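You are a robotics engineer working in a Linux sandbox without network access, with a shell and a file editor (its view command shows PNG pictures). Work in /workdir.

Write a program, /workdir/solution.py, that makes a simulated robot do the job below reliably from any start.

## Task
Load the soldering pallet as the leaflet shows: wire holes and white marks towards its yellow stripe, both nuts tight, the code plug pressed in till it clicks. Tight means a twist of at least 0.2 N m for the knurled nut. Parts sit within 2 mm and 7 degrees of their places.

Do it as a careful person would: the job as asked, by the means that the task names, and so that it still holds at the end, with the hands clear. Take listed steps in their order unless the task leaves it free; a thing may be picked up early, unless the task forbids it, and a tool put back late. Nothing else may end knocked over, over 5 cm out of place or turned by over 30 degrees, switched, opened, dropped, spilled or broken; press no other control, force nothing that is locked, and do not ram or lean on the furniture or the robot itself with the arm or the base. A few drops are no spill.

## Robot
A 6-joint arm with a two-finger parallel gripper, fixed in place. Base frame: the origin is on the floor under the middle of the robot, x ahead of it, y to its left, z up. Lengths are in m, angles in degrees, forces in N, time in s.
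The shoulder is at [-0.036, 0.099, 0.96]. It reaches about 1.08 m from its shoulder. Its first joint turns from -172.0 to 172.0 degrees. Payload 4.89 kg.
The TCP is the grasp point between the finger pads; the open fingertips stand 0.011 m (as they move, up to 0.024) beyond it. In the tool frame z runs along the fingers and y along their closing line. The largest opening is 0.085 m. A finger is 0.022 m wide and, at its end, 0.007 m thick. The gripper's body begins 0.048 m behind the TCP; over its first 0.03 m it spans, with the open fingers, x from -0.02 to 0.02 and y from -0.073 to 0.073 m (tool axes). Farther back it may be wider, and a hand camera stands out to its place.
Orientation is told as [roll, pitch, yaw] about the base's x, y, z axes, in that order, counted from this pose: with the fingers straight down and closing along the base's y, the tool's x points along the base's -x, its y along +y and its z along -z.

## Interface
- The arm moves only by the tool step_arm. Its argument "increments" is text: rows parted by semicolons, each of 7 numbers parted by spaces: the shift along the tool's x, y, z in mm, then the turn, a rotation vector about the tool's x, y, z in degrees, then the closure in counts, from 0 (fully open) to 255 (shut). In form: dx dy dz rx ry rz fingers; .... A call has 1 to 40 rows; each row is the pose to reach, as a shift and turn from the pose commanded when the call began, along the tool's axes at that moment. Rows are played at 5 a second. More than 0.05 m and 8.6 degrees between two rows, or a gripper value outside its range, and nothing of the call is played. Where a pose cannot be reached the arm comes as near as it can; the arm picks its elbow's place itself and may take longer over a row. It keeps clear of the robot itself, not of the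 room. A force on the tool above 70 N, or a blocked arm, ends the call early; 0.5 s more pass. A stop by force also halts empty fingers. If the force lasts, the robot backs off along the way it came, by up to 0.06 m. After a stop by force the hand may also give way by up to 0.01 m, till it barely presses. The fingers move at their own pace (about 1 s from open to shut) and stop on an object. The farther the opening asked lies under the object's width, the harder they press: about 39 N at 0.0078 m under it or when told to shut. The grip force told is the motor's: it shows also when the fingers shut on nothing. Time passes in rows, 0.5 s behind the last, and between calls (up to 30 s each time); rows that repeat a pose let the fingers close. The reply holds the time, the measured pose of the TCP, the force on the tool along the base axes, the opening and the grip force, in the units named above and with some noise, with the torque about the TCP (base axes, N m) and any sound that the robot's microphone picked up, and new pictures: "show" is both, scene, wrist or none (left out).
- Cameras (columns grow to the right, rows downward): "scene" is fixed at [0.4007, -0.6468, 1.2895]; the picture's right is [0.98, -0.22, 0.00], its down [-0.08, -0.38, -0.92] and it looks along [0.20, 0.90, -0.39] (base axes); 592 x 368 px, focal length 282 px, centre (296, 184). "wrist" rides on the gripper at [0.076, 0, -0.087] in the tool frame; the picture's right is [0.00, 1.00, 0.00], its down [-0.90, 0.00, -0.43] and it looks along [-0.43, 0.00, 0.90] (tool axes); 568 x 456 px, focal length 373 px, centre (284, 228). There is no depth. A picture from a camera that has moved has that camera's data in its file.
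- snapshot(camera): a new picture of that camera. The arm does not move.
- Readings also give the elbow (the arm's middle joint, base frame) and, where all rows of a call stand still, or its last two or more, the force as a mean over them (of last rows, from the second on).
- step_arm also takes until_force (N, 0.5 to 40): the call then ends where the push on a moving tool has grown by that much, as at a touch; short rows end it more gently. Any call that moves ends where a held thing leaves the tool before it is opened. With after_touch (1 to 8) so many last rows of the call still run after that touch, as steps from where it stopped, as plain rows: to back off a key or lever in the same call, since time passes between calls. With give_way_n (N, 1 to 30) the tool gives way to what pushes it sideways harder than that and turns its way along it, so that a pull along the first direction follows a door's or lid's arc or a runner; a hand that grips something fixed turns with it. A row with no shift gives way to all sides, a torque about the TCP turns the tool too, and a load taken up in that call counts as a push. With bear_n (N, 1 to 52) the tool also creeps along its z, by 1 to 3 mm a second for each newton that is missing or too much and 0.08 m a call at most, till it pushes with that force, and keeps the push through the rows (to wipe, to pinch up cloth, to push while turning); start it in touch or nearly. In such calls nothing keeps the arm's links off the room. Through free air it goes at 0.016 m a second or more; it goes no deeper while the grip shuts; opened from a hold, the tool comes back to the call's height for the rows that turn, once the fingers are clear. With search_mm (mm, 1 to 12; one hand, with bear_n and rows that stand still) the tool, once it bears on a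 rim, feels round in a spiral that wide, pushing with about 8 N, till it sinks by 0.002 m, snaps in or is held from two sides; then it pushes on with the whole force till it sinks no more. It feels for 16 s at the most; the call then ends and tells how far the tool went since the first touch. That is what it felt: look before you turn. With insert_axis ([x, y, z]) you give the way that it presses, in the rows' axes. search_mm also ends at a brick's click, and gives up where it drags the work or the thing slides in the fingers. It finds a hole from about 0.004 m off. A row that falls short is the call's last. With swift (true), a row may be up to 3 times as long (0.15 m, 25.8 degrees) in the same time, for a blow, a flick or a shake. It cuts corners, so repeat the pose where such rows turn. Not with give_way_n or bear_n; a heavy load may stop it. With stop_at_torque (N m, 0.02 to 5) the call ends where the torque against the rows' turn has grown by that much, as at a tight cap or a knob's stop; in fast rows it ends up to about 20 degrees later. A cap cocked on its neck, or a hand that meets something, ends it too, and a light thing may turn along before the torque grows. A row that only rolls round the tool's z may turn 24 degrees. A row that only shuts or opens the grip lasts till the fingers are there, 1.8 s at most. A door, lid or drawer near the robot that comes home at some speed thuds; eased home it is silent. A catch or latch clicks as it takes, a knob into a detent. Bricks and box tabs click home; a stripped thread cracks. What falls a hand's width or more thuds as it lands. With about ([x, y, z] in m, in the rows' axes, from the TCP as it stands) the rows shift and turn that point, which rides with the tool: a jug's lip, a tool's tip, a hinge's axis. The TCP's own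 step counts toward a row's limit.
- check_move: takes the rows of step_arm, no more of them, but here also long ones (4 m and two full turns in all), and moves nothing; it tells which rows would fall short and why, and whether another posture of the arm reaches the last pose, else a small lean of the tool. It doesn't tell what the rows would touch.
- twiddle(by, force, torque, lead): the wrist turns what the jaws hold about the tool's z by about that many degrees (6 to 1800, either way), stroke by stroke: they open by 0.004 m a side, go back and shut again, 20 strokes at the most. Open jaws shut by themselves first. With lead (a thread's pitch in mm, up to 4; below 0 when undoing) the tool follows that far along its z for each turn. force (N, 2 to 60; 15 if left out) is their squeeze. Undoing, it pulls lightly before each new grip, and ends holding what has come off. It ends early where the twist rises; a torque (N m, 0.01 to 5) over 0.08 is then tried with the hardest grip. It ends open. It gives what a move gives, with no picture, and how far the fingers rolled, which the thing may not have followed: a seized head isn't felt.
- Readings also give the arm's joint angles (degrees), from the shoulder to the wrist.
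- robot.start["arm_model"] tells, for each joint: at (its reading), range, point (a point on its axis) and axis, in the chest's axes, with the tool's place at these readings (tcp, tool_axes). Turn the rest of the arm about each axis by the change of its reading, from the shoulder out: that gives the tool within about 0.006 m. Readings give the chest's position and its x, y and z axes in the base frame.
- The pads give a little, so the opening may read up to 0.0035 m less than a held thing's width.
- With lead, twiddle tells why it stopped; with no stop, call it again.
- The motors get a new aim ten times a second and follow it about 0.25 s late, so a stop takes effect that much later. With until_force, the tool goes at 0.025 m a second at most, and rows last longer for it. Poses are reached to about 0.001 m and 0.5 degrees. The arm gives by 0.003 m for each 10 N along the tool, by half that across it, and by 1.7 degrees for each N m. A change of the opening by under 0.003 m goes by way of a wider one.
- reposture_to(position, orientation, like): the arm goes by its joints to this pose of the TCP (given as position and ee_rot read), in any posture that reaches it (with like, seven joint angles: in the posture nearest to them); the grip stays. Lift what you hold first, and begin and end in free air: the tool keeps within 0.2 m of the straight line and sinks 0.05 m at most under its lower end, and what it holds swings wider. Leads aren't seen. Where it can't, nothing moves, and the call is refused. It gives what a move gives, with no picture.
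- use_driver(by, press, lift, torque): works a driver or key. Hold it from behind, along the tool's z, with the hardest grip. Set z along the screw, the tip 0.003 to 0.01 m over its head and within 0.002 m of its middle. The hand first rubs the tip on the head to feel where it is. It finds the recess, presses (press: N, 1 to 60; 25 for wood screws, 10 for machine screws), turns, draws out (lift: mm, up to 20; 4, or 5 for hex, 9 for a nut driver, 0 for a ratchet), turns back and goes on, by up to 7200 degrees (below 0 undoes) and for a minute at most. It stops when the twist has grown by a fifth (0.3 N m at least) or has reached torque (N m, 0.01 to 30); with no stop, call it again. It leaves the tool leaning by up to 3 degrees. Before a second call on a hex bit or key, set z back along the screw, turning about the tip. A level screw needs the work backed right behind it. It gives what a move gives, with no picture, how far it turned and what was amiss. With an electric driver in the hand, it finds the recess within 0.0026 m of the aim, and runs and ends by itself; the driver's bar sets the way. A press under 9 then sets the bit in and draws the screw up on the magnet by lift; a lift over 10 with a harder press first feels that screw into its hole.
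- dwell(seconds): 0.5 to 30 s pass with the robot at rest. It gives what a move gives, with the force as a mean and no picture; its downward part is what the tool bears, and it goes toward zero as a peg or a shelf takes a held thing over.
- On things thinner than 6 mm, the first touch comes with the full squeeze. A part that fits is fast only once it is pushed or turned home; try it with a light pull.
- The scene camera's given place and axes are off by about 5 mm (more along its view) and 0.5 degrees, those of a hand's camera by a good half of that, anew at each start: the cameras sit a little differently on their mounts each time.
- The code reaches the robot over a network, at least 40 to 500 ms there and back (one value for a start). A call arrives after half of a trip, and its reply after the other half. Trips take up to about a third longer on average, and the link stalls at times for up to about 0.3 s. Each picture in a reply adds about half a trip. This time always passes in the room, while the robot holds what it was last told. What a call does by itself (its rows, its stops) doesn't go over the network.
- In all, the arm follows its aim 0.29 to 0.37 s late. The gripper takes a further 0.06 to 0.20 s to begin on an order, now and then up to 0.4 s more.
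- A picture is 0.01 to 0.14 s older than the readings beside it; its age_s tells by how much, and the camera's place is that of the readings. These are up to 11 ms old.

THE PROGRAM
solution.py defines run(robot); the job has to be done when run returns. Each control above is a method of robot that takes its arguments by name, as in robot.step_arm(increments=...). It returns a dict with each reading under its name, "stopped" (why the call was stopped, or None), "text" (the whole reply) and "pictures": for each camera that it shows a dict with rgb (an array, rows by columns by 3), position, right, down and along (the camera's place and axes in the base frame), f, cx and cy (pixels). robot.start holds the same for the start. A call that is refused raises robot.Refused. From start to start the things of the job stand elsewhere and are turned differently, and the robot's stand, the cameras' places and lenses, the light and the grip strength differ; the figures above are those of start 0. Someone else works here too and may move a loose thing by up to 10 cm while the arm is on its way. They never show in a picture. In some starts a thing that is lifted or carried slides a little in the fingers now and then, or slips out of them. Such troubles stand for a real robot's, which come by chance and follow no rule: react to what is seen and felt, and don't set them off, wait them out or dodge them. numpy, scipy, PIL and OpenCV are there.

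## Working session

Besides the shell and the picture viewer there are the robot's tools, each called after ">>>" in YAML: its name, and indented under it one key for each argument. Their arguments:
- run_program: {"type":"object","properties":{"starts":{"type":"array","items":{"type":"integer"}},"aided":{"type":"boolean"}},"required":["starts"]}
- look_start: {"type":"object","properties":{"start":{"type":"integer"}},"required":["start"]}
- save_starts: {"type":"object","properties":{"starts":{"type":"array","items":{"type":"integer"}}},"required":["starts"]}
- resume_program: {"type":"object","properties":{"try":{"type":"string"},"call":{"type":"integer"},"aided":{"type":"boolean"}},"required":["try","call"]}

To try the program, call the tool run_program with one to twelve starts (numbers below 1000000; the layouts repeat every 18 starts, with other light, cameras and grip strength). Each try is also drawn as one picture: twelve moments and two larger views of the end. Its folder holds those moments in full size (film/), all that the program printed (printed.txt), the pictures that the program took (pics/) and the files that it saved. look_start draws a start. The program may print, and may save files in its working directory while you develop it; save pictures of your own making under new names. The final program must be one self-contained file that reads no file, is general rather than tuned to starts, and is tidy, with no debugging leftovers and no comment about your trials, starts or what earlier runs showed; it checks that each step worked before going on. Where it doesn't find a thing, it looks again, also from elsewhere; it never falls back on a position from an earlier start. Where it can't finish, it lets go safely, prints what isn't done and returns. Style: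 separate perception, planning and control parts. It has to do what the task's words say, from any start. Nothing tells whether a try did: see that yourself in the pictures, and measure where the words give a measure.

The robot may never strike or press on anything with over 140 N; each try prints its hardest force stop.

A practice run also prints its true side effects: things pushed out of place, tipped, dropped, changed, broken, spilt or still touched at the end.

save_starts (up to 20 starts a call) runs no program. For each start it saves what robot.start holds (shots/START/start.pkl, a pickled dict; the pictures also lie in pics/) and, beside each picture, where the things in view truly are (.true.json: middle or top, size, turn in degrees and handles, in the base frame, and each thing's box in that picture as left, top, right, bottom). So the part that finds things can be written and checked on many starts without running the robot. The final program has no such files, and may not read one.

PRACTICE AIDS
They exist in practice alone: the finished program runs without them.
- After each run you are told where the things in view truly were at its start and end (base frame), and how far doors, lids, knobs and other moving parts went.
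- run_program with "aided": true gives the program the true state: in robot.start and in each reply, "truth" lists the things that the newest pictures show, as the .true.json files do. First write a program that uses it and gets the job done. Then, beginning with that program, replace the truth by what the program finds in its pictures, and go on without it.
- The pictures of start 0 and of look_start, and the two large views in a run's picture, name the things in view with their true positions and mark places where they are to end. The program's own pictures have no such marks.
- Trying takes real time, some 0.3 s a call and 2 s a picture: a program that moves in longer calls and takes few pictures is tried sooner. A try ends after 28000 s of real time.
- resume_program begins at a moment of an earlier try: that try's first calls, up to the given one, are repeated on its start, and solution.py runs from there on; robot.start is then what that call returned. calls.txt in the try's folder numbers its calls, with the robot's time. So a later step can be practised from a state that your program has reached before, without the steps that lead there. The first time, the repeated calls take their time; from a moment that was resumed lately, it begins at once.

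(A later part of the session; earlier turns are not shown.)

```bash
cd /workdir; cut -c1-230 runs/012_start1/printed.txt | grep -v "KEY stopped" | head -90; cut -c1-230 runs/012_start15/printed.txt | grep -v "KEY stopped" | tail -30
```

```text
start 1 {'k': 1, 'force': 25}
    53   pallet moved (0.0 1.7 0.0) [-0.0 -0.0 -0.1]
    53 stock v1-8 bar:1.47 board:1.69 board:1.69 board:1.61 nut:1.52 nut:1.39 terminal:1.84 terminal:1.74 terminal:1.69 relay:1.59 relay:1.55 relay:1.53 plug:1.59 missing []
    69 identify code plug v[14, 15, 16] lead 0.38 e0.78 a0.84 at (90.4 -118.4 16.2) tilt 0  true:(0.4 0.4 -0.8) tilt 0/0 yaw -131.0/-13.2
    69  pick D c0.3 w15 tip(-0.0 0.0 17.1) tilt 0>0 play 7/4
    94  lifted gap 14.9 grip 21
    98  in hand v18 e0.64 a0.95 moved (-4.2 0.0 10.7) [0.0 -30.6 0.0] gap 14.9  true:(3.9 -3.4 -12.6) tilt 1/31 yaw 169.0/-44.9
   103  in hand v19 e0.50 a0.99 moved (-0.1 -0.0 0.2) [-0.0 0.0 -0.0] gap 14.9  true:(-1.8 1.3 -12.5) tilt 30/0 yaw 173.0/-44.9
   107  over off(0.6 0.1 13.5) [-0.1 0.0 0.0] F[-0.1, -0.1, -0.3] gap 14.9
   112   shut grip 20.1 off(-0.6 0.4 -2.3) [-0.1 0.0 0.0] F[-0.2, -0.1, 0.1] gap 14.9
   130   bear (8,) off(-1.4 0.5 -11.5) [-0.4 0.6 0.4] F[0.3, -1.0, 7.4] gap 14.9 None the tool went since the first touch: [0.0002, 0.0003, -0.0089]
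   132   bear (14,) off(-1.4 0.3 -11.7) [-0.6 0.8 0.9] F[-0.5, -0.3, 12.8] gap 14.9 None 
   133   bear (20,) off(-1.5 0.3 -11.6) [-0.7 0.9 0.9] F[-1.9, -0.2, 19.2] gap 14.9 None 
   135   bear (28,) off(-1.5 0.2 -11.7) [-0.9 0.9 0.9] F[-3.1, 0.4, 26.6] gap 14.9 None 
   137   bear (36,) off(-1.5 0.3 -11.8) [-0.9 0.9 0.8] F[-4.8, 0.8, 34.5] gap 14.9 None 
   139   bear (46,) off(-1.5 0.2 -11.8) [-1.2 0.9 0.8] F[-7.6, 0.8, 44.4] gap 14.9 None 
   140   eased off(-1.5 0.4 -11.7) [-0.6 0.6 0.9] F[-1.6, -2.6, 14.2] gap 14.9
   142   pulled off(-1.4 0.4 -11.6) [-0.4 0.7 1.0] F[0.7, -1.0, 11.7] gap 14.9
   144  in hand v20 e0.57 a0.91 moved (0.6 0.1 -2.3) [0.1 39.2 0.0] gap 14.9  true:(0.0 0.7 -13.3) tilt 65/40 yaw -166.0/-44.0
   144  let go off(-8.3 -6.7 -5.5) [-28.7 28.1 1.0] F[-1.8, -0.2, 18.2] gap 14.9
   150  NOT in place code plug v[21] e0.50 a0.71 w1.00 (1.3 0.1 -0.0) [0.0 -0.0 0.0]  true:(-2.0 3.8 -1.8) tilt 89/0 yaw -135.0/-90.0
   166 identify code plug v[22, 23, 24] lead 0.28 e0.66 a0.82 at (39.6 -125.2 27.2) tilt 90  true:(-0.5 0.7 0.2) tilt 89/90 yaw -135.0/-134.9
   166  pick A90 c7.9 w15 tip(-2.0 0.0 22.4) tilt 0>0 play 7/7
   194  lifted gap 14.8 grip 20
   197  in hand v26 e0.45 a0.76 moved (0.0 0.0 0.7) [0.0 0.0 0.0] gap 14.8  true:(-0.7 1.1 -1.1) tilt 89/90 yaw -151.0/3.2
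   205   touch  F[0.4, 0.0, -0.6] gap 14.8 short 7.9 
   206  let go  F[0.8, 0.6, 0.5] gap 14.8
   224 identify code plug v[27, 28, 29] lead 0.29 e0.77 a0.76 at (39.4 -230.0 22.2) tilt 90  true:(-0.6 0.9 0.2) tilt 90/90 yaw -150.0/-150.8
   224  pick D c3.9 w15 tip(-4.6 0.0 22.4) tilt 60>30 play 7/2
   252  lifted gap 14.6 grip 20
   258  in hand v31 e0.56 a0.50 moved (0.4 0.1 0.7) [0.0 -0.0 -0.0] gap 14.6  true:(-0.1 -0.3 -1.5) tilt 0/0 yaw -122.0/-0.2
   263  in hand v32 e0.59 a0.45 moved (-0.0 0.0 -0.0) [0.0 0.0 -0.0] gap 14.6  true:(0.6 -0.2 -0.5) tilt 0/0 yaw -122.0/-0.2
   267  over off(0.2 -0.7 14.0) [-0.1 -0.2 -0.2] F[-0.4, 0.4, -0.2] gap 14.6
   270   touch off(0.2 -0.3 6.1) [0.0 -0.1 -0.1] F[-0.7, -0.2, -1.6] gap 14.6 short 9.1 
   271   shut grip 20.1 off(0.2 -0.2 6.1) [0.0 -0.1 -0.1] F[-0.4, -0.1, -2.6] gap 14.6
   280   KEY heard snap
   280   bear (8,) off(0.5 2.3 -2.7) [0.7 0.3 0.8] F[-0.4, 0.2, 7.0] gap 15.1 stopped in row the tool went since the first touch: [0.0014, -0.0008, -0.0071] | heard: snap
   282   bear (14,) off(-0.1 3.7 -3.8) [1.7 0.4 0.7] F[-2.9, 0.5, 10.8] gap 14.8 None 
   284   bear (20,) off(-0.2 4.2 -5.1) [1.9 0.3 0.8] F[-2.2, 0.4, 17.7] gap 14.8 None 
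   285   bear (28,) off(-0.2 4.3 -5.1) [2.2 0.3 0.8] F[-3.2, -0.1, 26.7] gap 14.8 None 
   287   bear (36,) off(-0.2 4.4 -5.0) [2.4 0.3 0.8] F[-4.2, -0.5, 34.7] gap 14.8 None 
   289   bear (46,) off(-0.2 4.5 -5.1) [2.6 0.3 0.8] F[-5.6, -0.9, 44.5] gap 14.8 None 
   290   eased off(-0.2 4.2 -5.1) [1.9 0.4 0.8] F[-2.8, 3.9, 19.5] gap 14.8
   291   pulled off(-0.2 4.3 -5.1) [1.8 0.4 0.8] F[-2.0, 4.1, 16.9] gap 14.8
   294  in hand v33 e0.54 a0.00 moved (-8.3 -0.0 0.8) [-0.1 9.1 0.0] gap 14.8  true:(9.2 -0.1 -2.3) tilt 6/7 yaw -115.0/0.9
   294  let go off(-0.2 9.1 -1.3) [-7.3 0.4 0.8] F[-3.8, 1.5, 19.3] gap 14.8
   300  NOT in place code plug v[34] e0.79 a0.95 w0.87 (-0.3 2.4 0.0) [0.0 -0.0 4.0]  true:(-1.0 -0.2 -1.8) tilt 3/0 yaw -115.0/-90.0
   319 identify code plug v[35, 36, 37] lead 0.37 e0.85 a0.95 at (38.9 -121.8 25.7) tilt 1  true:(-0.1 0.1 -1.3) tilt 3/1 yaw -115.0/-88.0
   335  in place code plug v[38, 39, 40] e0.92 a0.95 w0.67 (-0.4 -0.4 1.6) [-1.7 -0.8 -5.9]  true:(-1.1 -0.0 -1.8) tilt 3/0 yaw -115.0/-90.0
   352 identify screw terminal v[41, 42, 43] lead 0.31 e0.91 a0.93 at (-113.8 289.4 15.3) tilt 25  true:(0.0 0.3 -0.7) tilt 25/25 yaw -49.0/-49.7
   352  pick A0 c1.0 w23 tip(0.0 0.9 4.9) tilt 20>15 play 7/7
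   378  lifted gap 22.8 grip 23
   386  in hand v45 e0.88 a0.94 moved (-0.1 -0.0 -0.4) [-0.0 0.0 -0.0] gap 22.8  true:(-0.3 -0.2 0.6) tilt 0/0 yaw 150.0/150.0
   393   touch  F[-0.2, -0.1, -0.2] gap 22.8 short 8.3 
   394  let go  F[0.0, -0.4, 1.4] gap 22.8
   412 identify screw terminal v[46, 47, 48] lead 0.30 e0.88 a0.94 at (-149.7 -119.6 10.9) tilt 0  true:(0.1 0.3 -0.1) tilt 0/0 yaw 150.0/150.2
   412  pick D c1.3 w12 tip(0.0 0.0 8.3) tilt 0>0 play 7/4
   438  lifted gap 12.3 grip 19
   444  in hand v50 e0.77 a0.94 moved (-0.0 0.0 -0.9) [0.0 0.0 0.0] gap 12.3  true:(-0.2 -0.4 -0.1) tilt 0/0 yaw -90.0/-90.3
   449  in hand v51 e0.82 a0.91 moved (-0.0 0.1 0.1) [0.0 0.0 0.0] gap 12.3  true:(0.2 0.5 -0.5) tilt 0/0 yaw -90.0/-90.3
   453  over off(-0.8 -0.3 8.5) [-0.0 0.5 0.1] F[0.5, 0.6, 0.1] gap 12.3
   456   touch off(-0.4 -0.2 -0.2) [-0.0 0.5 0.1] F[-0.1, -0.6, 0.6] gap 12.3 short 2.8 
   456  let go off(-0.4 -0.2 -0.2) [-0.0 0.5 0.1] F[-0.1, -0.6, 0.6] gap 12.3
   461  in place screw terminal v[52] e0.80 a0.97 w0.92 (-0.3 -0.1 0.0) [0.0 0.0 -0.0]  true:(-0.2 -0.1 -0.0) tilt 0/0 yaw -90.0/-90.0
   474  in place screw terminal v[53, 54, 55] e0.93 a0.86 w0.81 (-0.6 0.4 -0.0) [2.3 0.5 0.2]  true:(-0.1 -0.0 -0.0) tilt 0/0 yaw -90.0/-89.9
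   490 identify clamp bar v[56, 57, 58] lead 0.32 e0.80 a0.29 at (-3.8 -308.2 8.5) tilt 90  true:(0.3 -0.2 -0.5) tilt 90/90 yaw -8.0/-7.7
   490  pick A50 c5.5 w12 tip(0.0 3.3 6.0) tilt 0>40 play 7/2
   516  lifted gap 12.5 grip 19
   520  in hand v60 e0.91 a0.34 moved (-0.0 0.0 0.9) [0.1 -1.6 0.0] gap 12.5  true:(0.7 -0.7 -1.0) tilt 50/50 yaw 0.0/1.1
   528   touch  F[-0.8, -0.1, 1.2] gap 12.5 short 6.4 
   529  let go  F[-0.6, -0.5, -0.2] gap 12.5
   555 identify clamp bar v[61, 62, 63] lead 0.35 e0.88 a0.66 at (-50.0 -243.0 20.6) tilt 0  true:(0.1 -0.0 -0.4) tilt 0/0 yaw -1.0/-0.9
   555  pick D c1.0 w18 tip(0.0 0.0 3.2) tilt 0>0 play 7/4
   578  lifted gap 18.0 grip 22
   582  in hand v65 e1.00 a0.37 moved (0.0 -0.0 -0.1) [-0.0 -0.1 0.0] gap 18.0  true:(-0.2 -0.3 -0.7) tilt 0/0 yaw 90.0/90.1
   586  in hand v66 e1.00 a0.64 moved (-0.0 -0.0 0.1) [-0.0 0.2 0.0] gap 18.0  true:(0.3 -0.4 -0.8) tilt 0/0 yaw 90.0/90.1
   589  over off(-0.4 0.8 19.7) [0.2 0.3 -0.0] F[-0.6, -0.2, -2.3] gap 18.0
   593   touch off(-0.8 1.0 7.4) [0.1 -0.2 -0.1] F[-2.2, -3.1, -0.3] gap 18.0 short 10.5 
   597   bear (10,) off(-0.7 0.7 -2.4) [0.4 0.1 -0.1] F[-2.0, -2.0, 5.0] gap 18.0 stopped in row the tool went since the first touch: [-0.0003, -0.0003, -0.0097]
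   598  let go off(-0.7 0.7 -2.0) [0.2 0.1 -0.1] F[-2.0, 0.2, -0.3] gap 18.0
   603  NOT in place clamp bar v[67] e0.93 a1.00 w0.79 (2.1 0.5 -0.0) [-0.0 0.0 -0.1]  true:(-1.0 -1.0 1.6) tilt 0/0 yaw 90.0/-89.9
   618 identify clamp bar v[68, 69, 70] lead 0.41 e0.89 a0.64 at (-4.4 0.6 36.7) tilt 0  true:(-0.4 -0.4 -0.3) tilt 0/0 yaw 90.0/90.1
   638  in place clamp bar v[71, 72, 73] e0.82 a0.62 w0.89 (-1.3 -0.0 -1.1) [-3.0 -0.1 -0.0]  true:(-1.1 -1.0 1.6) tilt 0/0 yaw 90.0/-90.0
   654 identify knurled nut v[74, 75, 76] lead 0.45 e0.87 a0.68 at (-172.6 -284.2 10.9) tilt 53  true:(0.3 -0.2 -0.1) tilt 55/53 yaw 144.0/115.7
   654  pick D c1.5 w26 tip(-0.0 0.0 6.0) tilt 53>0 play 7/4
   681  lifted gap 25.3 grip 20
   689  in hand v78 e0.73 a0.92 moved (0.0 -0.0 0.2) [-0.0 0.0 0.0] gap 25.3  true:(0.2 0.3 -0.4) tilt 2/0 yaw -91.0/44.5
   692  in hand v79 e0.73 a0.92 moved (0.0 0.0 -0.2) [-0.0 0.0 0.0] gap 25.3  true:(0.2 0.1 -0.9) tilt 2/0 yaw -91.0/44.5
   696  over off(0.3 0.1 8.8) [-0.1 0.1 -0.0] F[0.5, -0.6, 0.1] gap 25.3
   698   touch off(0.5 -0.3 5.6) [-0.1 0.1 -0.0] F[-0.2, -0.2, -2.2] gap 25.3 short 8.6 
   350   recheck knurled nut [57, 58] None
   350 stock v55-58 bar:1.76 nut:1.78 terminal:1.92 terminal:1.74 terminal:1.59 relay:1.68 relay:1.41 relay:1.30 plug:1.64 nut:1.74 missing ['board']
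   390   recheck board case [60, 61] None
   390 stock v59-68 bar:1.76 nut:1.78 terminal:1.92 terminal:1.74 terminal:1.59 relay:1.68 relay:1.41 relay:1.30 plug:1.64 nut:1.74 board:1.61 missing []
   406 identify board v[69, 70, 71] lead 0.19 e0.97 a0.78 at (-48.4 234.7 8.5) tilt 0  true:(-0.3 -0.3 -0.5) tilt 0/0 yaw 15.0/15.4
   406  pick A0 c3.3 w64 tip(0.0 0.0 0.6) tilt 0>0 play 7/7
Setback: the fingers didn't close on the board as they should.
   456   recheck code plug [76, 75, 77, 74] None
   456 stock v74-77 bar:1.76 nut:1.78 terminal:1.92 terminal:1.74 terminal:1.59 relay:1.68 relay:1.41 relay:1.30 nut:1.74 board:0.00 plug:1.42 missing []
   472 identify board v[78, 79, 80] lead 0.20 e0.96 a0.79 at (-48.1 234.2 8.4) tilt 0  true:(-0.1 0.1 -0.6) tilt 0/0 yaw 15.0/15.4
   472  pick A0 c3.4 w64 tip(0.0 0.0 0.6) tilt 0>0 play 7/7
Setback: the fingers didn't close on the board as they should.
   521 stock v83-86 bar:1.76 nut:1.78 terminal:1.92 terminal:1.74 terminal:1.59 relay:1.68 relay:1.41 relay:1.30 nut:1.74 board:0.00 plug:1.42 missing []
   536 identify board v[87, 88, 89] lead 0.21 e0.96 a0.85 at (-48.2 234.5 8.4) tilt 0  true:(-0.2 0.4 -0.6) tilt 0/0 yaw 15.0/15.0
   536  pick A0 c3.4 w64 tip(0.0 0.0 0.6) tilt 0>0 play 7/7
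Setback: the fingers didn't close on the board as they should.
   589 stock v92-95 bar:1.76 nut:1.78 terminal:1.92 terminal:1.74 terminal:1.59 relay:1.68 relay:1.41 relay:1.30 nut:1.74 board:0.00 plug:1.42 missing []
   604 identify board v[96, 97, 98] lead 0.20 e0.94 a0.75 at (-48.0 233.3 8.4) tilt 0  true:(0.1 0.2 -0.6) tilt 0/0 yaw 15.0/15.0
   604  pick A0 c3.5 w64 tip(0.0 0.0 0.6) tilt 0>0 play 7/7
Setback: the fingers didn't close on the board as they should.
   657 stock v101-104 bar:1.76 nut:1.78 terminal:1.92 terminal:1.74 terminal:1.59 relay:1.68 relay:1.41 relay:1.30 nut:1.74 board:0.00 plug:1.42 missing []
   671 identify board v[105, 106, 107] lead 0.21 e0.92 a0.80 at (-47.7 233.1 8.1) tilt 0  true:(0.3 0.1 -0.9) tilt 0/0 yaw 15.0/15.2
   671  pick A0 c3.9 w64 tip(0.0 0.0 1.0) tilt 0>0 play 7/7
Setback: the fingers didn't close on the board as they should.
   724 stock v110-113 bar:1.76 nut:1.78 terminal:1.92 terminal:1.74 terminal:1.59 relay:1.68 relay:1.41 relay:1.30 nut:1.74 board:0.00 plug:1.42 missing []
   739 identify board v[114, 115, 116] lead 0.22 e0.96 a0.85 at (-47.2 232.2 8.4) tilt 0  true:(-0.2 0.1 -0.6) tilt 0/0 yaw 15.0/14.7
   739  pick A0 c3.5 w64 tip(0.0 0.0 0.6) tilt 0>0 play 7/7
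Setback: the fingers didn't close on the board as they should.
Not done: a screw terminal is not in its place; a screw terminal is not in its place; a screw terminal is not in its place; a relay is not in its place; a relay is not in its place; a relay is not in its place; a board is not in i
cpu 189 s, 118 views, clock 774
```

```bash
cd /workdir; for r in runs/*; do f=$r/printed.txt; g=$(grep -o "grip [0-9.]*" $f 2>/dev/null | awk '{print $2}' | tr '\n' ' ' | cut -c1-80); [ -n "$g" ] && echo $r $g; done; cut -c1-230 runs/012_start1/printed.txt | grep -v "KEY stopped" | tail -n +90;  ls runs/011_start4 | head; head -5 runs/011_start4/calls.txt | cut -c1-200
```

```text
runs/011_start4 15 18 16 15 16 16 16 16 17 16 16 16 16 17 16 16 16 17
runs/012_start1 21 20.1 20 20 20.1 23 19 19 22 20 20 20 20
runs/012_start15 26 26 26
runs/012_start17 32 32.0 29 28.2 45 45 45 33 33 45
   698   touch off(0.5 -0.3 5.6) [-0.1 0.1 -0.0] F[-0.2, -0.2, -2.2] gap 25.3 short 8.6 
   708   bear (8,) off(2.0 -1.6 1.7) [0.3 0.4 0.1] F[-1.1, 0.4, 7.3] gap 25.3 stopped in row the tool went since the first touch: [-0.0013, -0.0014, -0.004]
   711    truth [('bar', 0.385, 0.771, 90.0, 0), ('nut', 0.509, 0.793, -90.0, 0)]
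   733   STOP the grip shut on nothing [-0.0, -0.0, 0.2]
   733   twiddle 1080 z 75.7 off(1.1 0.2 0.7) [0.5 0.4 9.8] F[-0.0, -0.0, 0.2] gap 0.0 the grip shut on nothing fingers rolled: 170.0 | strokes: 2
   734    truth [('bar', 0.385, 0.771, 90.0, 0)]
   734  let go off(1.1 0.2 0.7) [0.5 0.4 9.8] F[0.2, -0.2, -0.2] gap 0.0
   740  NOT in place knurled nut v[82] e0.12 a-1.00 w0.96 (0.4 0.8 -0.0) [-0.0 0.0 -2.6]  true:(32.9 -3.0 24.9) tilt 180/0 yaw 111.0/-90.0
   753 identify knurled nut v[83, 84, 85] lead 0.46 e0.86 a0.87 at (-38.2 127.2 26.3) tilt 180  true:(-0.3 0.2 0.3) tilt 180/180 yaw 111.0/64.6
   753  pick A90 c11.0 w26 tip(0.4 0.0 8.1) tilt 30>60 play 7/7
   777  lifted gap 26.2 grip 20
   783  in hand v87 e0.86 a0.76 moved (-0.7 0.0 0.4) [-0.0 0.0 0.0] gap 26.2  true:(-0.5 0.3 -0.7) tilt 90/90 yaw 150.0/104.7
   791   touch  F[-0.6, 0.3, 0.2] gap 26.2 short 7.4 
   792  let go  F[0.3, -0.3, -0.9] gap 26.2
   811 identify knurled nut v[88, 89, 90] lead 0.30 e0.73 a0.60 at (-113.3 -218.2 27.5) tilt 90  true:(0.6 -0.2 -0.5) tilt 90/90 yaw 150.0/-29.7
   811  pick A15 c1.6 w26 tip(-4.7 0.0 11.1) tilt 22>52 play 7/7
   835  lifted gap 25.4 grip 20
   841  in hand v92 e0.87 a0.83 moved (-0.2 0.0 0.2) [-0.0 -0.0 0.0] gap 25.4  true:(0.5 -0.4 -0.6) tilt 15/15 yaw -162.0/150.1
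   848   touch  F[-0.5, 0.1, 0.5] gap 25.4 short 7.9 
   849  let go  F[-0.8, 0.2, -0.1] gap 25.4
   873 identify knurled nut v[93, 94, 95] lead 0.39 e0.85 a0.85 at (-110.1 -219.8 21.0) tilt 0  true:(-0.2 0.2 -0.0) tilt 0/0 yaw -164.0/-40.7
   873  pick D c0.2 w26 tip(-0.0 0.0 4.6) tilt 0>0 play 7/4
   895  lifted gap 25.5 grip 20
   899  in hand v97 e0.83 a0.89 moved (-0.0 -0.0 0.5) [0.0 0.0 -0.0] gap 25.5  true:(0.1 -0.1 -1.2) tilt 1/0 yaw -83.0/90.3
   903  in hand v98 e0.87 a0.88 moved (-0.0 -0.0 -0.1) [0.0 0.0 -0.0] gap 25.5  true:(0.2 -0.1 -0.7) tilt 1/0 yaw -83.0/90.3
   906  over off(-0.8 -0.5 10.6) [0.0 0.3 -0.2] F[-0.1, -0.5, -0.8] gap 25.5
   908   touch off(0.1 -1.0 5.4) [-0.1 0.2 -0.2] F[-0.5, -0.3, -2.4] gap 26.0 short 8.5 
   919   bear (8,) off(-4.5 -0.8 -6.2) [-0.3 0.0 -3.4] F[-1.7, -0.9, 6.9] gap 25.1 stopped in row the tool went since the first touch: [0.0003, 0.0046, -0.0112]
   922    truth [('bar', 0.386, 0.771, 90.0, 0), ('nut', 0.509, 0.793, -82.0, 0)]
   987   twiddle 1080 z 66.9 off(1.0 -1.5 -6.9) [0.3 0.6 176.6] F[0.0, -0.1, -0.2] gap 38.0 None fingers rolled: 1080.0 | strokes: 7
CAP
cpu 148 s, 100 views, clock 987
calls.txt
film
film.png
pics
printed.txt
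solution.py
views.pkl
1 2.5 s step_arm
2 3.4 s step_arm
3 7.3 s step_arm
4 8.2 s step_arm
5 9.8 s step_arm
```

```bash
cd /workdir; cut -c1-230 runs/012_start17/printed.txt | grep -v "KEY stopped" | head -120
```

```text
start 17 {'k': 17, 'force': 25}
Setback: the pallet wasn't found.
    86   pallet moved (-2.5 0.9 -0.0) [0.0 0.0 -0.1]
    86 stock v1-8 bar:1.00 board:1.69 board:1.67 board:1.66 nut:1.76 nut:1.72 terminal:1.84 terminal:1.73 terminal:1.73 relay:1.88 relay:1.76 relay:1.50 plug:1.45 missing []
   134 identify code plug v[14, 15, 16] lead 0.37 e0.77 a0.74 at (3.4 -385.8 16.2) tilt 0  true:(0.5 0.2 -0.8) tilt 0/0 yaw 94.0/6.1
   134  pick D c0.4 w15 tip(-0.0 0.0 17.1) tilt 0>0 play 7/4
   158  lifted gap 15.0 grip 32
   163  in hand v18 e0.71 a0.97 moved (-5.5 0.0 9.7) [0.1 -36.9 0.0] gap 15.0  true:(3.9 -4.2 -10.5) tilt 1/37 yaw 63.0/-45.1
   168  in hand v19 e0.60 a0.97 moved (-0.1 -0.0 0.1) [-0.0 0.0 -0.0] gap 15.0  true:(-0.8 1.3 -11.8) tilt 37/0 yaw 60.0/-45.3
   172  over off(-0.6 -0.2 15.0) [-0.4 0.2 0.2] F[0.0, 0.5, -0.2] gap 15.0
   178   shut grip 32.0 off(0.3 -0.6 -2.7) [-0.4 0.2 0.2] F[0.0, 0.2, 2.7] gap 15.0
   195   bear (8,) off(-2.1 -2.0 -9.2) [-1.5 1.1 -1.2] F[0.3, -0.4, 7.5] gap 15.0 None the tool went since the first touch: [-0.0008, 0.0013, -0.0067]
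   198   bear (14,) off(-2.1 -0.8 -10.4) [-1.1 1.1 -2.4] F[-0.2, -0.8, 11.9] gap 15.0 None 
   200   bear (20,) off(-2.2 -0.9 -10.6) [-1.3 1.2 -2.4] F[-0.6, -0.5, 18.6] gap 15.0 None 
   202   bear (28,) off(-2.2 -1.0 -10.6) [-1.3 1.3 -2.4] F[-2.9, -0.2, 26.8] gap 15.0 None 
   204   bear (36,) off(-2.2 -0.9 -10.6) [-1.4 1.4 -2.4] F[-4.9, -0.0, 34.3] gap 15.0 None 
   206   bear (46,) off(-2.3 -1.0 -10.6) [-1.5 1.5 -2.4] F[-7.7, -0.5, 44.1] gap 15.0 None 
   207   eased off(-2.1 -0.9 -10.6) [-1.3 1.1 -2.4] F[-1.6, -2.2, 19.0] gap 15.0
   208   pulled off(-2.1 -0.9 -10.5) [-1.1 1.0 -2.4] F[1.4, -1.8, 13.0] gap 15.0
   211  in hand v20 e0.21 a1.00 moved (3.2 -0.0 -4.0) [-0.0 -0.0 -0.0] gap 15.0  true:(-0.6 1.0 -9.2) tilt 66/2 yaw 48.0/-47.4
   211  let go off(-2.3 -1.0 -10.5) [-1.1 1.1 -2.4] F[-0.5, -0.8, 16.0] gap 15.0
   218  NOT in place code plug v[21] e0.42 a0.51 w0.99 (-0.4 -0.0 -0.0) [0.0 -0.0 -0.0]  true:(-0.9 4.0 -1.9) tilt 89/0 yaw 45.0/-90.0
   234 identify code plug v[22, 23, 24] lead 0.18 e0.60 a0.81 at (38.4 -125.8 27.2) tilt 90  true:(-0.5 0.2 0.2) tilt 89/90 yaw 45.0/-135.6
   234  pick D c3.9 w15 tip(-1.2 0.0 26.5) tilt 37>52 play 7/4
   265  lifted gap 14.9 grip 29
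   272  in hand v26 e0.71 a0.45 moved (0.7 0.0 -0.6) [0.0 -0.0 0.0] gap 14.9  true:(-0.6 0.0 0.5) tilt 1/0 yaw -103.0/-45.0
   278  in hand v27 e0.62 a0.60 moved (0.0 0.0 -0.0) [0.0 -0.0 0.0] gap 14.9  true:(-0.3 -0.1 0.9) tilt 1/0 yaw -103.0/-45.0
   282  over off(-0.5 -0.5 14.8) [-0.1 0.1 -0.1] F[0.1, -0.5, -0.7] gap 14.9
   285   touch off(-0.1 -0.6 7.6) [-0.1 0.1 -0.0] F[-0.2, 0.4, -3.6] gap 14.9 short 10.6 
   286   shut grip 28.2 off(0.0 -0.5 8.5) [-0.1 0.1 -0.1] F[-0.5, 0.0, -2.4] gap 14.9
   295   bear (8,) off(-2.4 -1.2 0.8) [-0.6 -0.3 -2.4] F[-0.1, -0.2, 6.8] gap 14.9 stopped in row the tool went since the first touch: [-0.0008, 0.0023, -0.0055]
   297   KEY heard snap
   297   bear (14,) off(-1.9 -1.1 -0.5) [-1.0 0.0 -2.5] F[-1.7, -1.7, 11.6] gap 14.9 None heard: snap
   299   bear (20,) off(-1.3 -0.9 -1.0) [-1.0 0.1 -2.4] F[-2.7, -2.5, 18.1] gap 14.9 None 
   301   bear (28,) off(-0.8 -0.5 -3.8) [-1.1 0.2 -2.4] F[-2.5, -3.8, 23.0] gap 14.9 None 
   303   bear (36,) off(-0.9 -0.4 -5.4) [-1.1 0.5 -2.5] F[-4.5, -4.1, 31.4] gap 14.9 None 
   305   bear (46,) off(-1.1 -0.4 -5.4) [-1.2 0.9 -2.4] F[-7.3, -4.0, 43.3] gap 14.9 None 
   306   eased off(-0.9 -0.3 -5.4) [-0.7 0.1 -2.6] F[-1.1, -3.4, 15.0] gap 14.9
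   308   pulled off(-0.8 -0.3 -5.4) [-0.7 -0.0 -2.5] F[-0.9, -4.6, 13.0] gap 14.9
   311  in hand v28 e0.52 a0.93 moved (1.2 0.0 -0.9) [-0.0 -0.0 -0.0] gap 14.9  true:(0.1 0.9 -4.7) tilt 1/1 yaw -102.0/-47.5
   311  let go off(-0.9 -0.3 -3.9) [-0.8 0.1 -2.5] F[-1.3, -4.7, 15.1] gap 14.9
   317  in place code plug v[29] e0.79 a0.94 w0.95 (-0.6 -0.2 0.0) [0.0 -0.0 -13.7]  true:(0.1 -0.0 -0.9) tilt 1/0 yaw -102.0/-90.0
   334  in place code plug v[30, 31, 32] e0.89 a0.95 w0.67 (-0.2 -0.2 0.6) [0.4 -0.7 -16.7]  true:(0.2 0.1 -0.9) tilt 1/0 yaw -102.0/-89.9
   351 identify relay v[33, 34, 35] lead 0.80 e0.90 a0.84 at (39.1 209.0 7.4) tilt 90  true:(0.1 0.0 -0.6) tilt 90/90 yaw -176.0/10.6
   351  pick A90 c8.8 w19 tip(0.4 -0.1 17.2) tilt 23>22 play 7/7
   385  lifted gap 19.1 grip 45
   391  in hand v37 e0.91 a0.84 moved (-0.0 -0.1 -0.0) [-0.0 -0.0 -0.0] gap 19.1  true:(-0.2 -0.2 -0.0) tilt 90/90 yaw 83.0/-15.2
   399   touch  F[0.5, 0.0, 0.6] gap 19.1 short 7.7 
   400  let go  F[-0.1, 0.7, 0.2] gap 19.1
   419 identify relay v[38, 39, 40] lead 0.68 e0.93 a0.81 at (40.4 -219.0 22.6) tilt 90  true:(-0.5 0.1 -0.4) tilt 90/90 yaw 73.0/-90.1
   419  pick A10 c2.8 w19 tip(-1.1 -0.1 9.1) tilt 30>50 play 7/7
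   444  lifted gap 18.6 grip 45
   450  in hand v42 e1.00 a0.74 moved (-0.4 0.1 0.4) [-0.0 -0.0 0.0] gap 18.6  true:(-0.3 0.3 -0.6) tilt 10/10 yaw 120.0/120.0
   458   touch  F[0.0, 0.0, 0.0] gap 18.6 short 7.9 
   459  let go  F[1.2, 0.6, 0.1] gap 18.6
   480 identify relay v[43, 44, 45] lead 1.06 e0.90 a0.62 at (-19.1 -332.0 11.2) tilt 0  true:(-0.1 -0.0 0.2) tilt 0/0 yaw 120.0/120.6
   480  pick D c1.1 w19 tip(0.0 -0.1 9.4) tilt 0>0 play 7/4
   506  lifted gap 18.6 grip 45
   513  in hand v47 e0.80 a0.60 moved (0.0 0.2 0.5) [0.0 -0.0 0.0] gap 18.6  true:(-0.4 0.3 -0.6) tilt 1/0 yaw -91.0/-90.4
   518  in hand v48 e0.86 a0.52 moved (0.0 0.0 0.1) [0.0 -0.0 0.0] gap 18.6  true:(-0.7 0.4 -1.1) tilt 0/0 yaw -90.0/-89.9
   522  over off(0.8 -0.5 9.2) [0.0 -0.3 0.0] F[0.3, -0.9, 0.1] gap 18.6
   526   touch off(-0.2 -0.2 -0.7) [0.0 -0.3 0.0] F[-0.2, 0.4, 0.5] gap 18.6 short 2.5 
   526  let go off(-0.2 -0.2 -0.7) [0.0 -0.3 0.0] F[-0.2, 0.4, 0.5] gap 18.6
   531  in place relay v[49] e0.91 a0.81 w0.87 (0.1 -0.1 0.0) [-0.0 0.0 -0.1]  true:(-0.2 0.0 -0.0) tilt 0/0 yaw -90.0/-89.9
   547 identify relay v[50, 51, 52] lead 0.64 e0.89 a0.75 at (-16.8 157.4 7.5) tilt 90  true:(0.2 -0.6 -0.5) tilt 90/90 yaw -12.0/171.5
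   547  pick A20 c4.0 w19 tip(2.2 -0.1 9.0) tilt 15>55 play 7/7
   574  lifted gap 18.6 grip 33
   582  in hand v54 e0.83 a0.74 moved (-0.3 -0.1 0.2) [0.0 0.0 -0.0] gap 18.6  true:(-0.3 0.7 -0.2) tilt 21/20 yaw -59.0/-59.5
   591   touch  F[0.0, 0.3, 0.4] gap 18.6 short 8.4 
   592  let go  F[0.1, 0.1, 0.3] gap 18.6
   613 identify relay v[55, 56, 57] lead 0.96 e0.84 a0.68 at (-16.7 -334.5 10.9) tilt 0  true:(-0.7 0.5 -0.1) tilt 0/0 yaw -59.0/-58.4
   613  pick D c1.1 w19 tip(0.0 -0.1 9.4) tilt 0>0 play 7/4
   635  lifted gap 18.8 grip 33
   640  in hand v59 e0.73 a0.58 moved (0.0 0.2 -0.4) [0.0 -0.0 0.0] gap 18.8  true:(-0.1 -0.8 -0.1) tilt 0/0 yaw -90.0/-89.8
   645  in hand v60 e0.83 a0.46 moved (-0.0 0.0 0.1) [-0.0 -0.0 0.0] gap 18.8  true:(-0.5 -0.6 0.1) tilt 0/0 yaw -90.0/-89.8
   650  over off(-0.4 -0.6 9.1) [-0.2 0.4 0.1] F[0.1, -0.1, 0.1] gap 18.8
   653   touch off(-0.0 0.0 0.5) [-0.2 0.4 0.1] F[0.2, 0.0, 0.8] gap 18.8 short 3.5 
   653  let go off(-0.0 0.0 0.5) [-0.2 0.4 0.1] F[0.2, 0.0, 0.8] gap 18.8
   658  in place relay v[61] e0.96 a0.85 w0.87 (-0.3 -0.1 0.0) [-0.0 0.0 -0.1]  true:(-0.1 0.0 -0.0) tilt 0/0 yaw -90.0/-89.9
   674 identify relay v[62, 63, 64] lead 1.03 e0.90 a0.74 at (94.1 148.9 11.0) tilt 0  true:(0.1 -0.1 0.0) tilt 0/0 yaw -1.0/-0.8
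   674  pick D c2.4 w19 tip(-0.6 -0.1 10.8) tilt 15>15 play 7/4
   703  lifted gap 18.8 grip 45
   708  in hand v66 e0.83 a0.56 moved (-0.0 -0.1 0.0) [-0.0 -0.0 -0.0] gap 18.8  true:(0.0 0.7 -0.5) tilt 0/0 yaw -90.0/-89.9
   713  in hand v67 e0.90 a0.52 moved (0.0 -0.0 0.1) [-0.0 0.0 -0.0] gap 18.8  true:(-0.5 -0.1 0.2) tilt 0/0 yaw -90.0/-89.9
   717  over off(-0.9 0.1 8.6) [0.2 -0.2 0.0] F[0.1, -0.6, -1.0] gap 18.8
   721   touch off(0.2 0.4 -0.2) [0.2 -0.2 0.1] F[1.4, -0.5, 0.2] gap 18.8 short 3.0 
   721  let go off(0.2 0.4 -0.2) [0.2 -0.2 0.1] F[1.4, -0.5, 0.2] gap 18.8
   726  in place relay v[68] e0.86 a0.75 w0.83 (-0.1 0.5 0.0) [0.0 0.0 -0.5]  true:(-0.0 0.0 -0.0) tilt 0/0 yaw -90.0/-89.9
   744  in place relay v[69, 70, 71] e0.89 a0.66 w0.80 (0.2 -0.2 0.4) [0.3 -0.9 0.0]  true:(-0.2 0.1 -0.0) tilt 0/0 yaw -90.0/-89.9
   744  in place relay v[69, 70, 71] e0.88 a0.68 w0.81 (0.1 -0.1 0.3) [0.0 -1.2 -0.7]  true:(-0.1 0.1 -0.0) tilt 0/0 yaw -90.0/-89.9
   744  in place relay v[69, 70, 71] e0.85 a0.67 w0.81 (-0.1 0.3 0.2) [0.5 1.0 -0.2]  true:(-0.0 0.1 -0.0) tilt 0/0 yaw -90.0/-89.9
   763 identify clamp bar v[72, 73, 74] lead 0.41 e0.78 a0.58 at (-157.8 -312.8 20.5) tilt 64  true:(0.3 -0.6 -0.5) tilt 63/64 yaw -87.0/93.4
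   763  pick A0 c2.6 w18 tip(-0.3 0.0 4.7) tilt 64>8 play 7/7
   785   touch  F[-0.1, -0.6, 0.1] gap 32.5 short 1.4 
Setback: the fingers met something on the way to the clamp bar.
   808   recheck board [80, 77] None
   808 stock v77-80 bar:1.36 board:1.69 board:1.66 nut:1.76 nut:1.72 terminal:1.84 terminal:1.73 terminal:1.73 board:1.39 missing []
   827 identify clamp bar v[81, 82, 83] lead 0.43 e0.79 a0.55 at (-158.0 -312.6 20.3) tilt 65  true:(0.1 -0.5 -0.7) tilt 63/65 yaw -87.0/93.3
   827  pick A0 c2.7 w18 tip(-0.3 0.0 4.7) tilt 64>8 play 7/7
   842   touch  F[0.4, 0.0, -0.1] gap 32.1 short 3.9 
Setback: the fingers met something on the way to the clamp bar.
   864 stock v86-89 bar:1.33 board:1.69 board:1.66 nut:1.76 nut:1.72 terminal:1.84 terminal:1.73 terminal:1.73 board:1.39 missing []
   881 identify clamp bar v[90, 91, 92] lead 0.28 e0.76 a0.44 at (-157.8 -312.9 20.7) tilt 64  true:(0.3 -0.8 -0.3) tilt 63/64 yaw -87.0/93.4
   881  pick A0 c2.5 w18 tip(-0.3 0.0 4.7) tilt 64>8 play 7/7
   899   touch  F[-0.4, -0.3, -0.4] gap 31.8 short 2.4 
Setback: the fingers met something on the way to the clamp bar.
   923 stock v95-98 bar:1.21 board:1.69 board:1.66 nut:1.76 nut:1.72 terminal:1.84 terminal:1.73 terminal:1.73 board:1.39 missing []
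   941 identify clamp bar v[99, 100, 101] lead 0.42 e0.85 a0.58 at (-158.0 -313.3 20.1) tilt 65  true:(0.1 -1.2 -0.9) tilt 63/65 yaw -87.0/93.4
   941  pick A0 c2.9 w18 tip(-0.1 0.0 5.9) tilt 65>8 play 7/7
CAP
cpu 165 s, 102 views, clock 951
```

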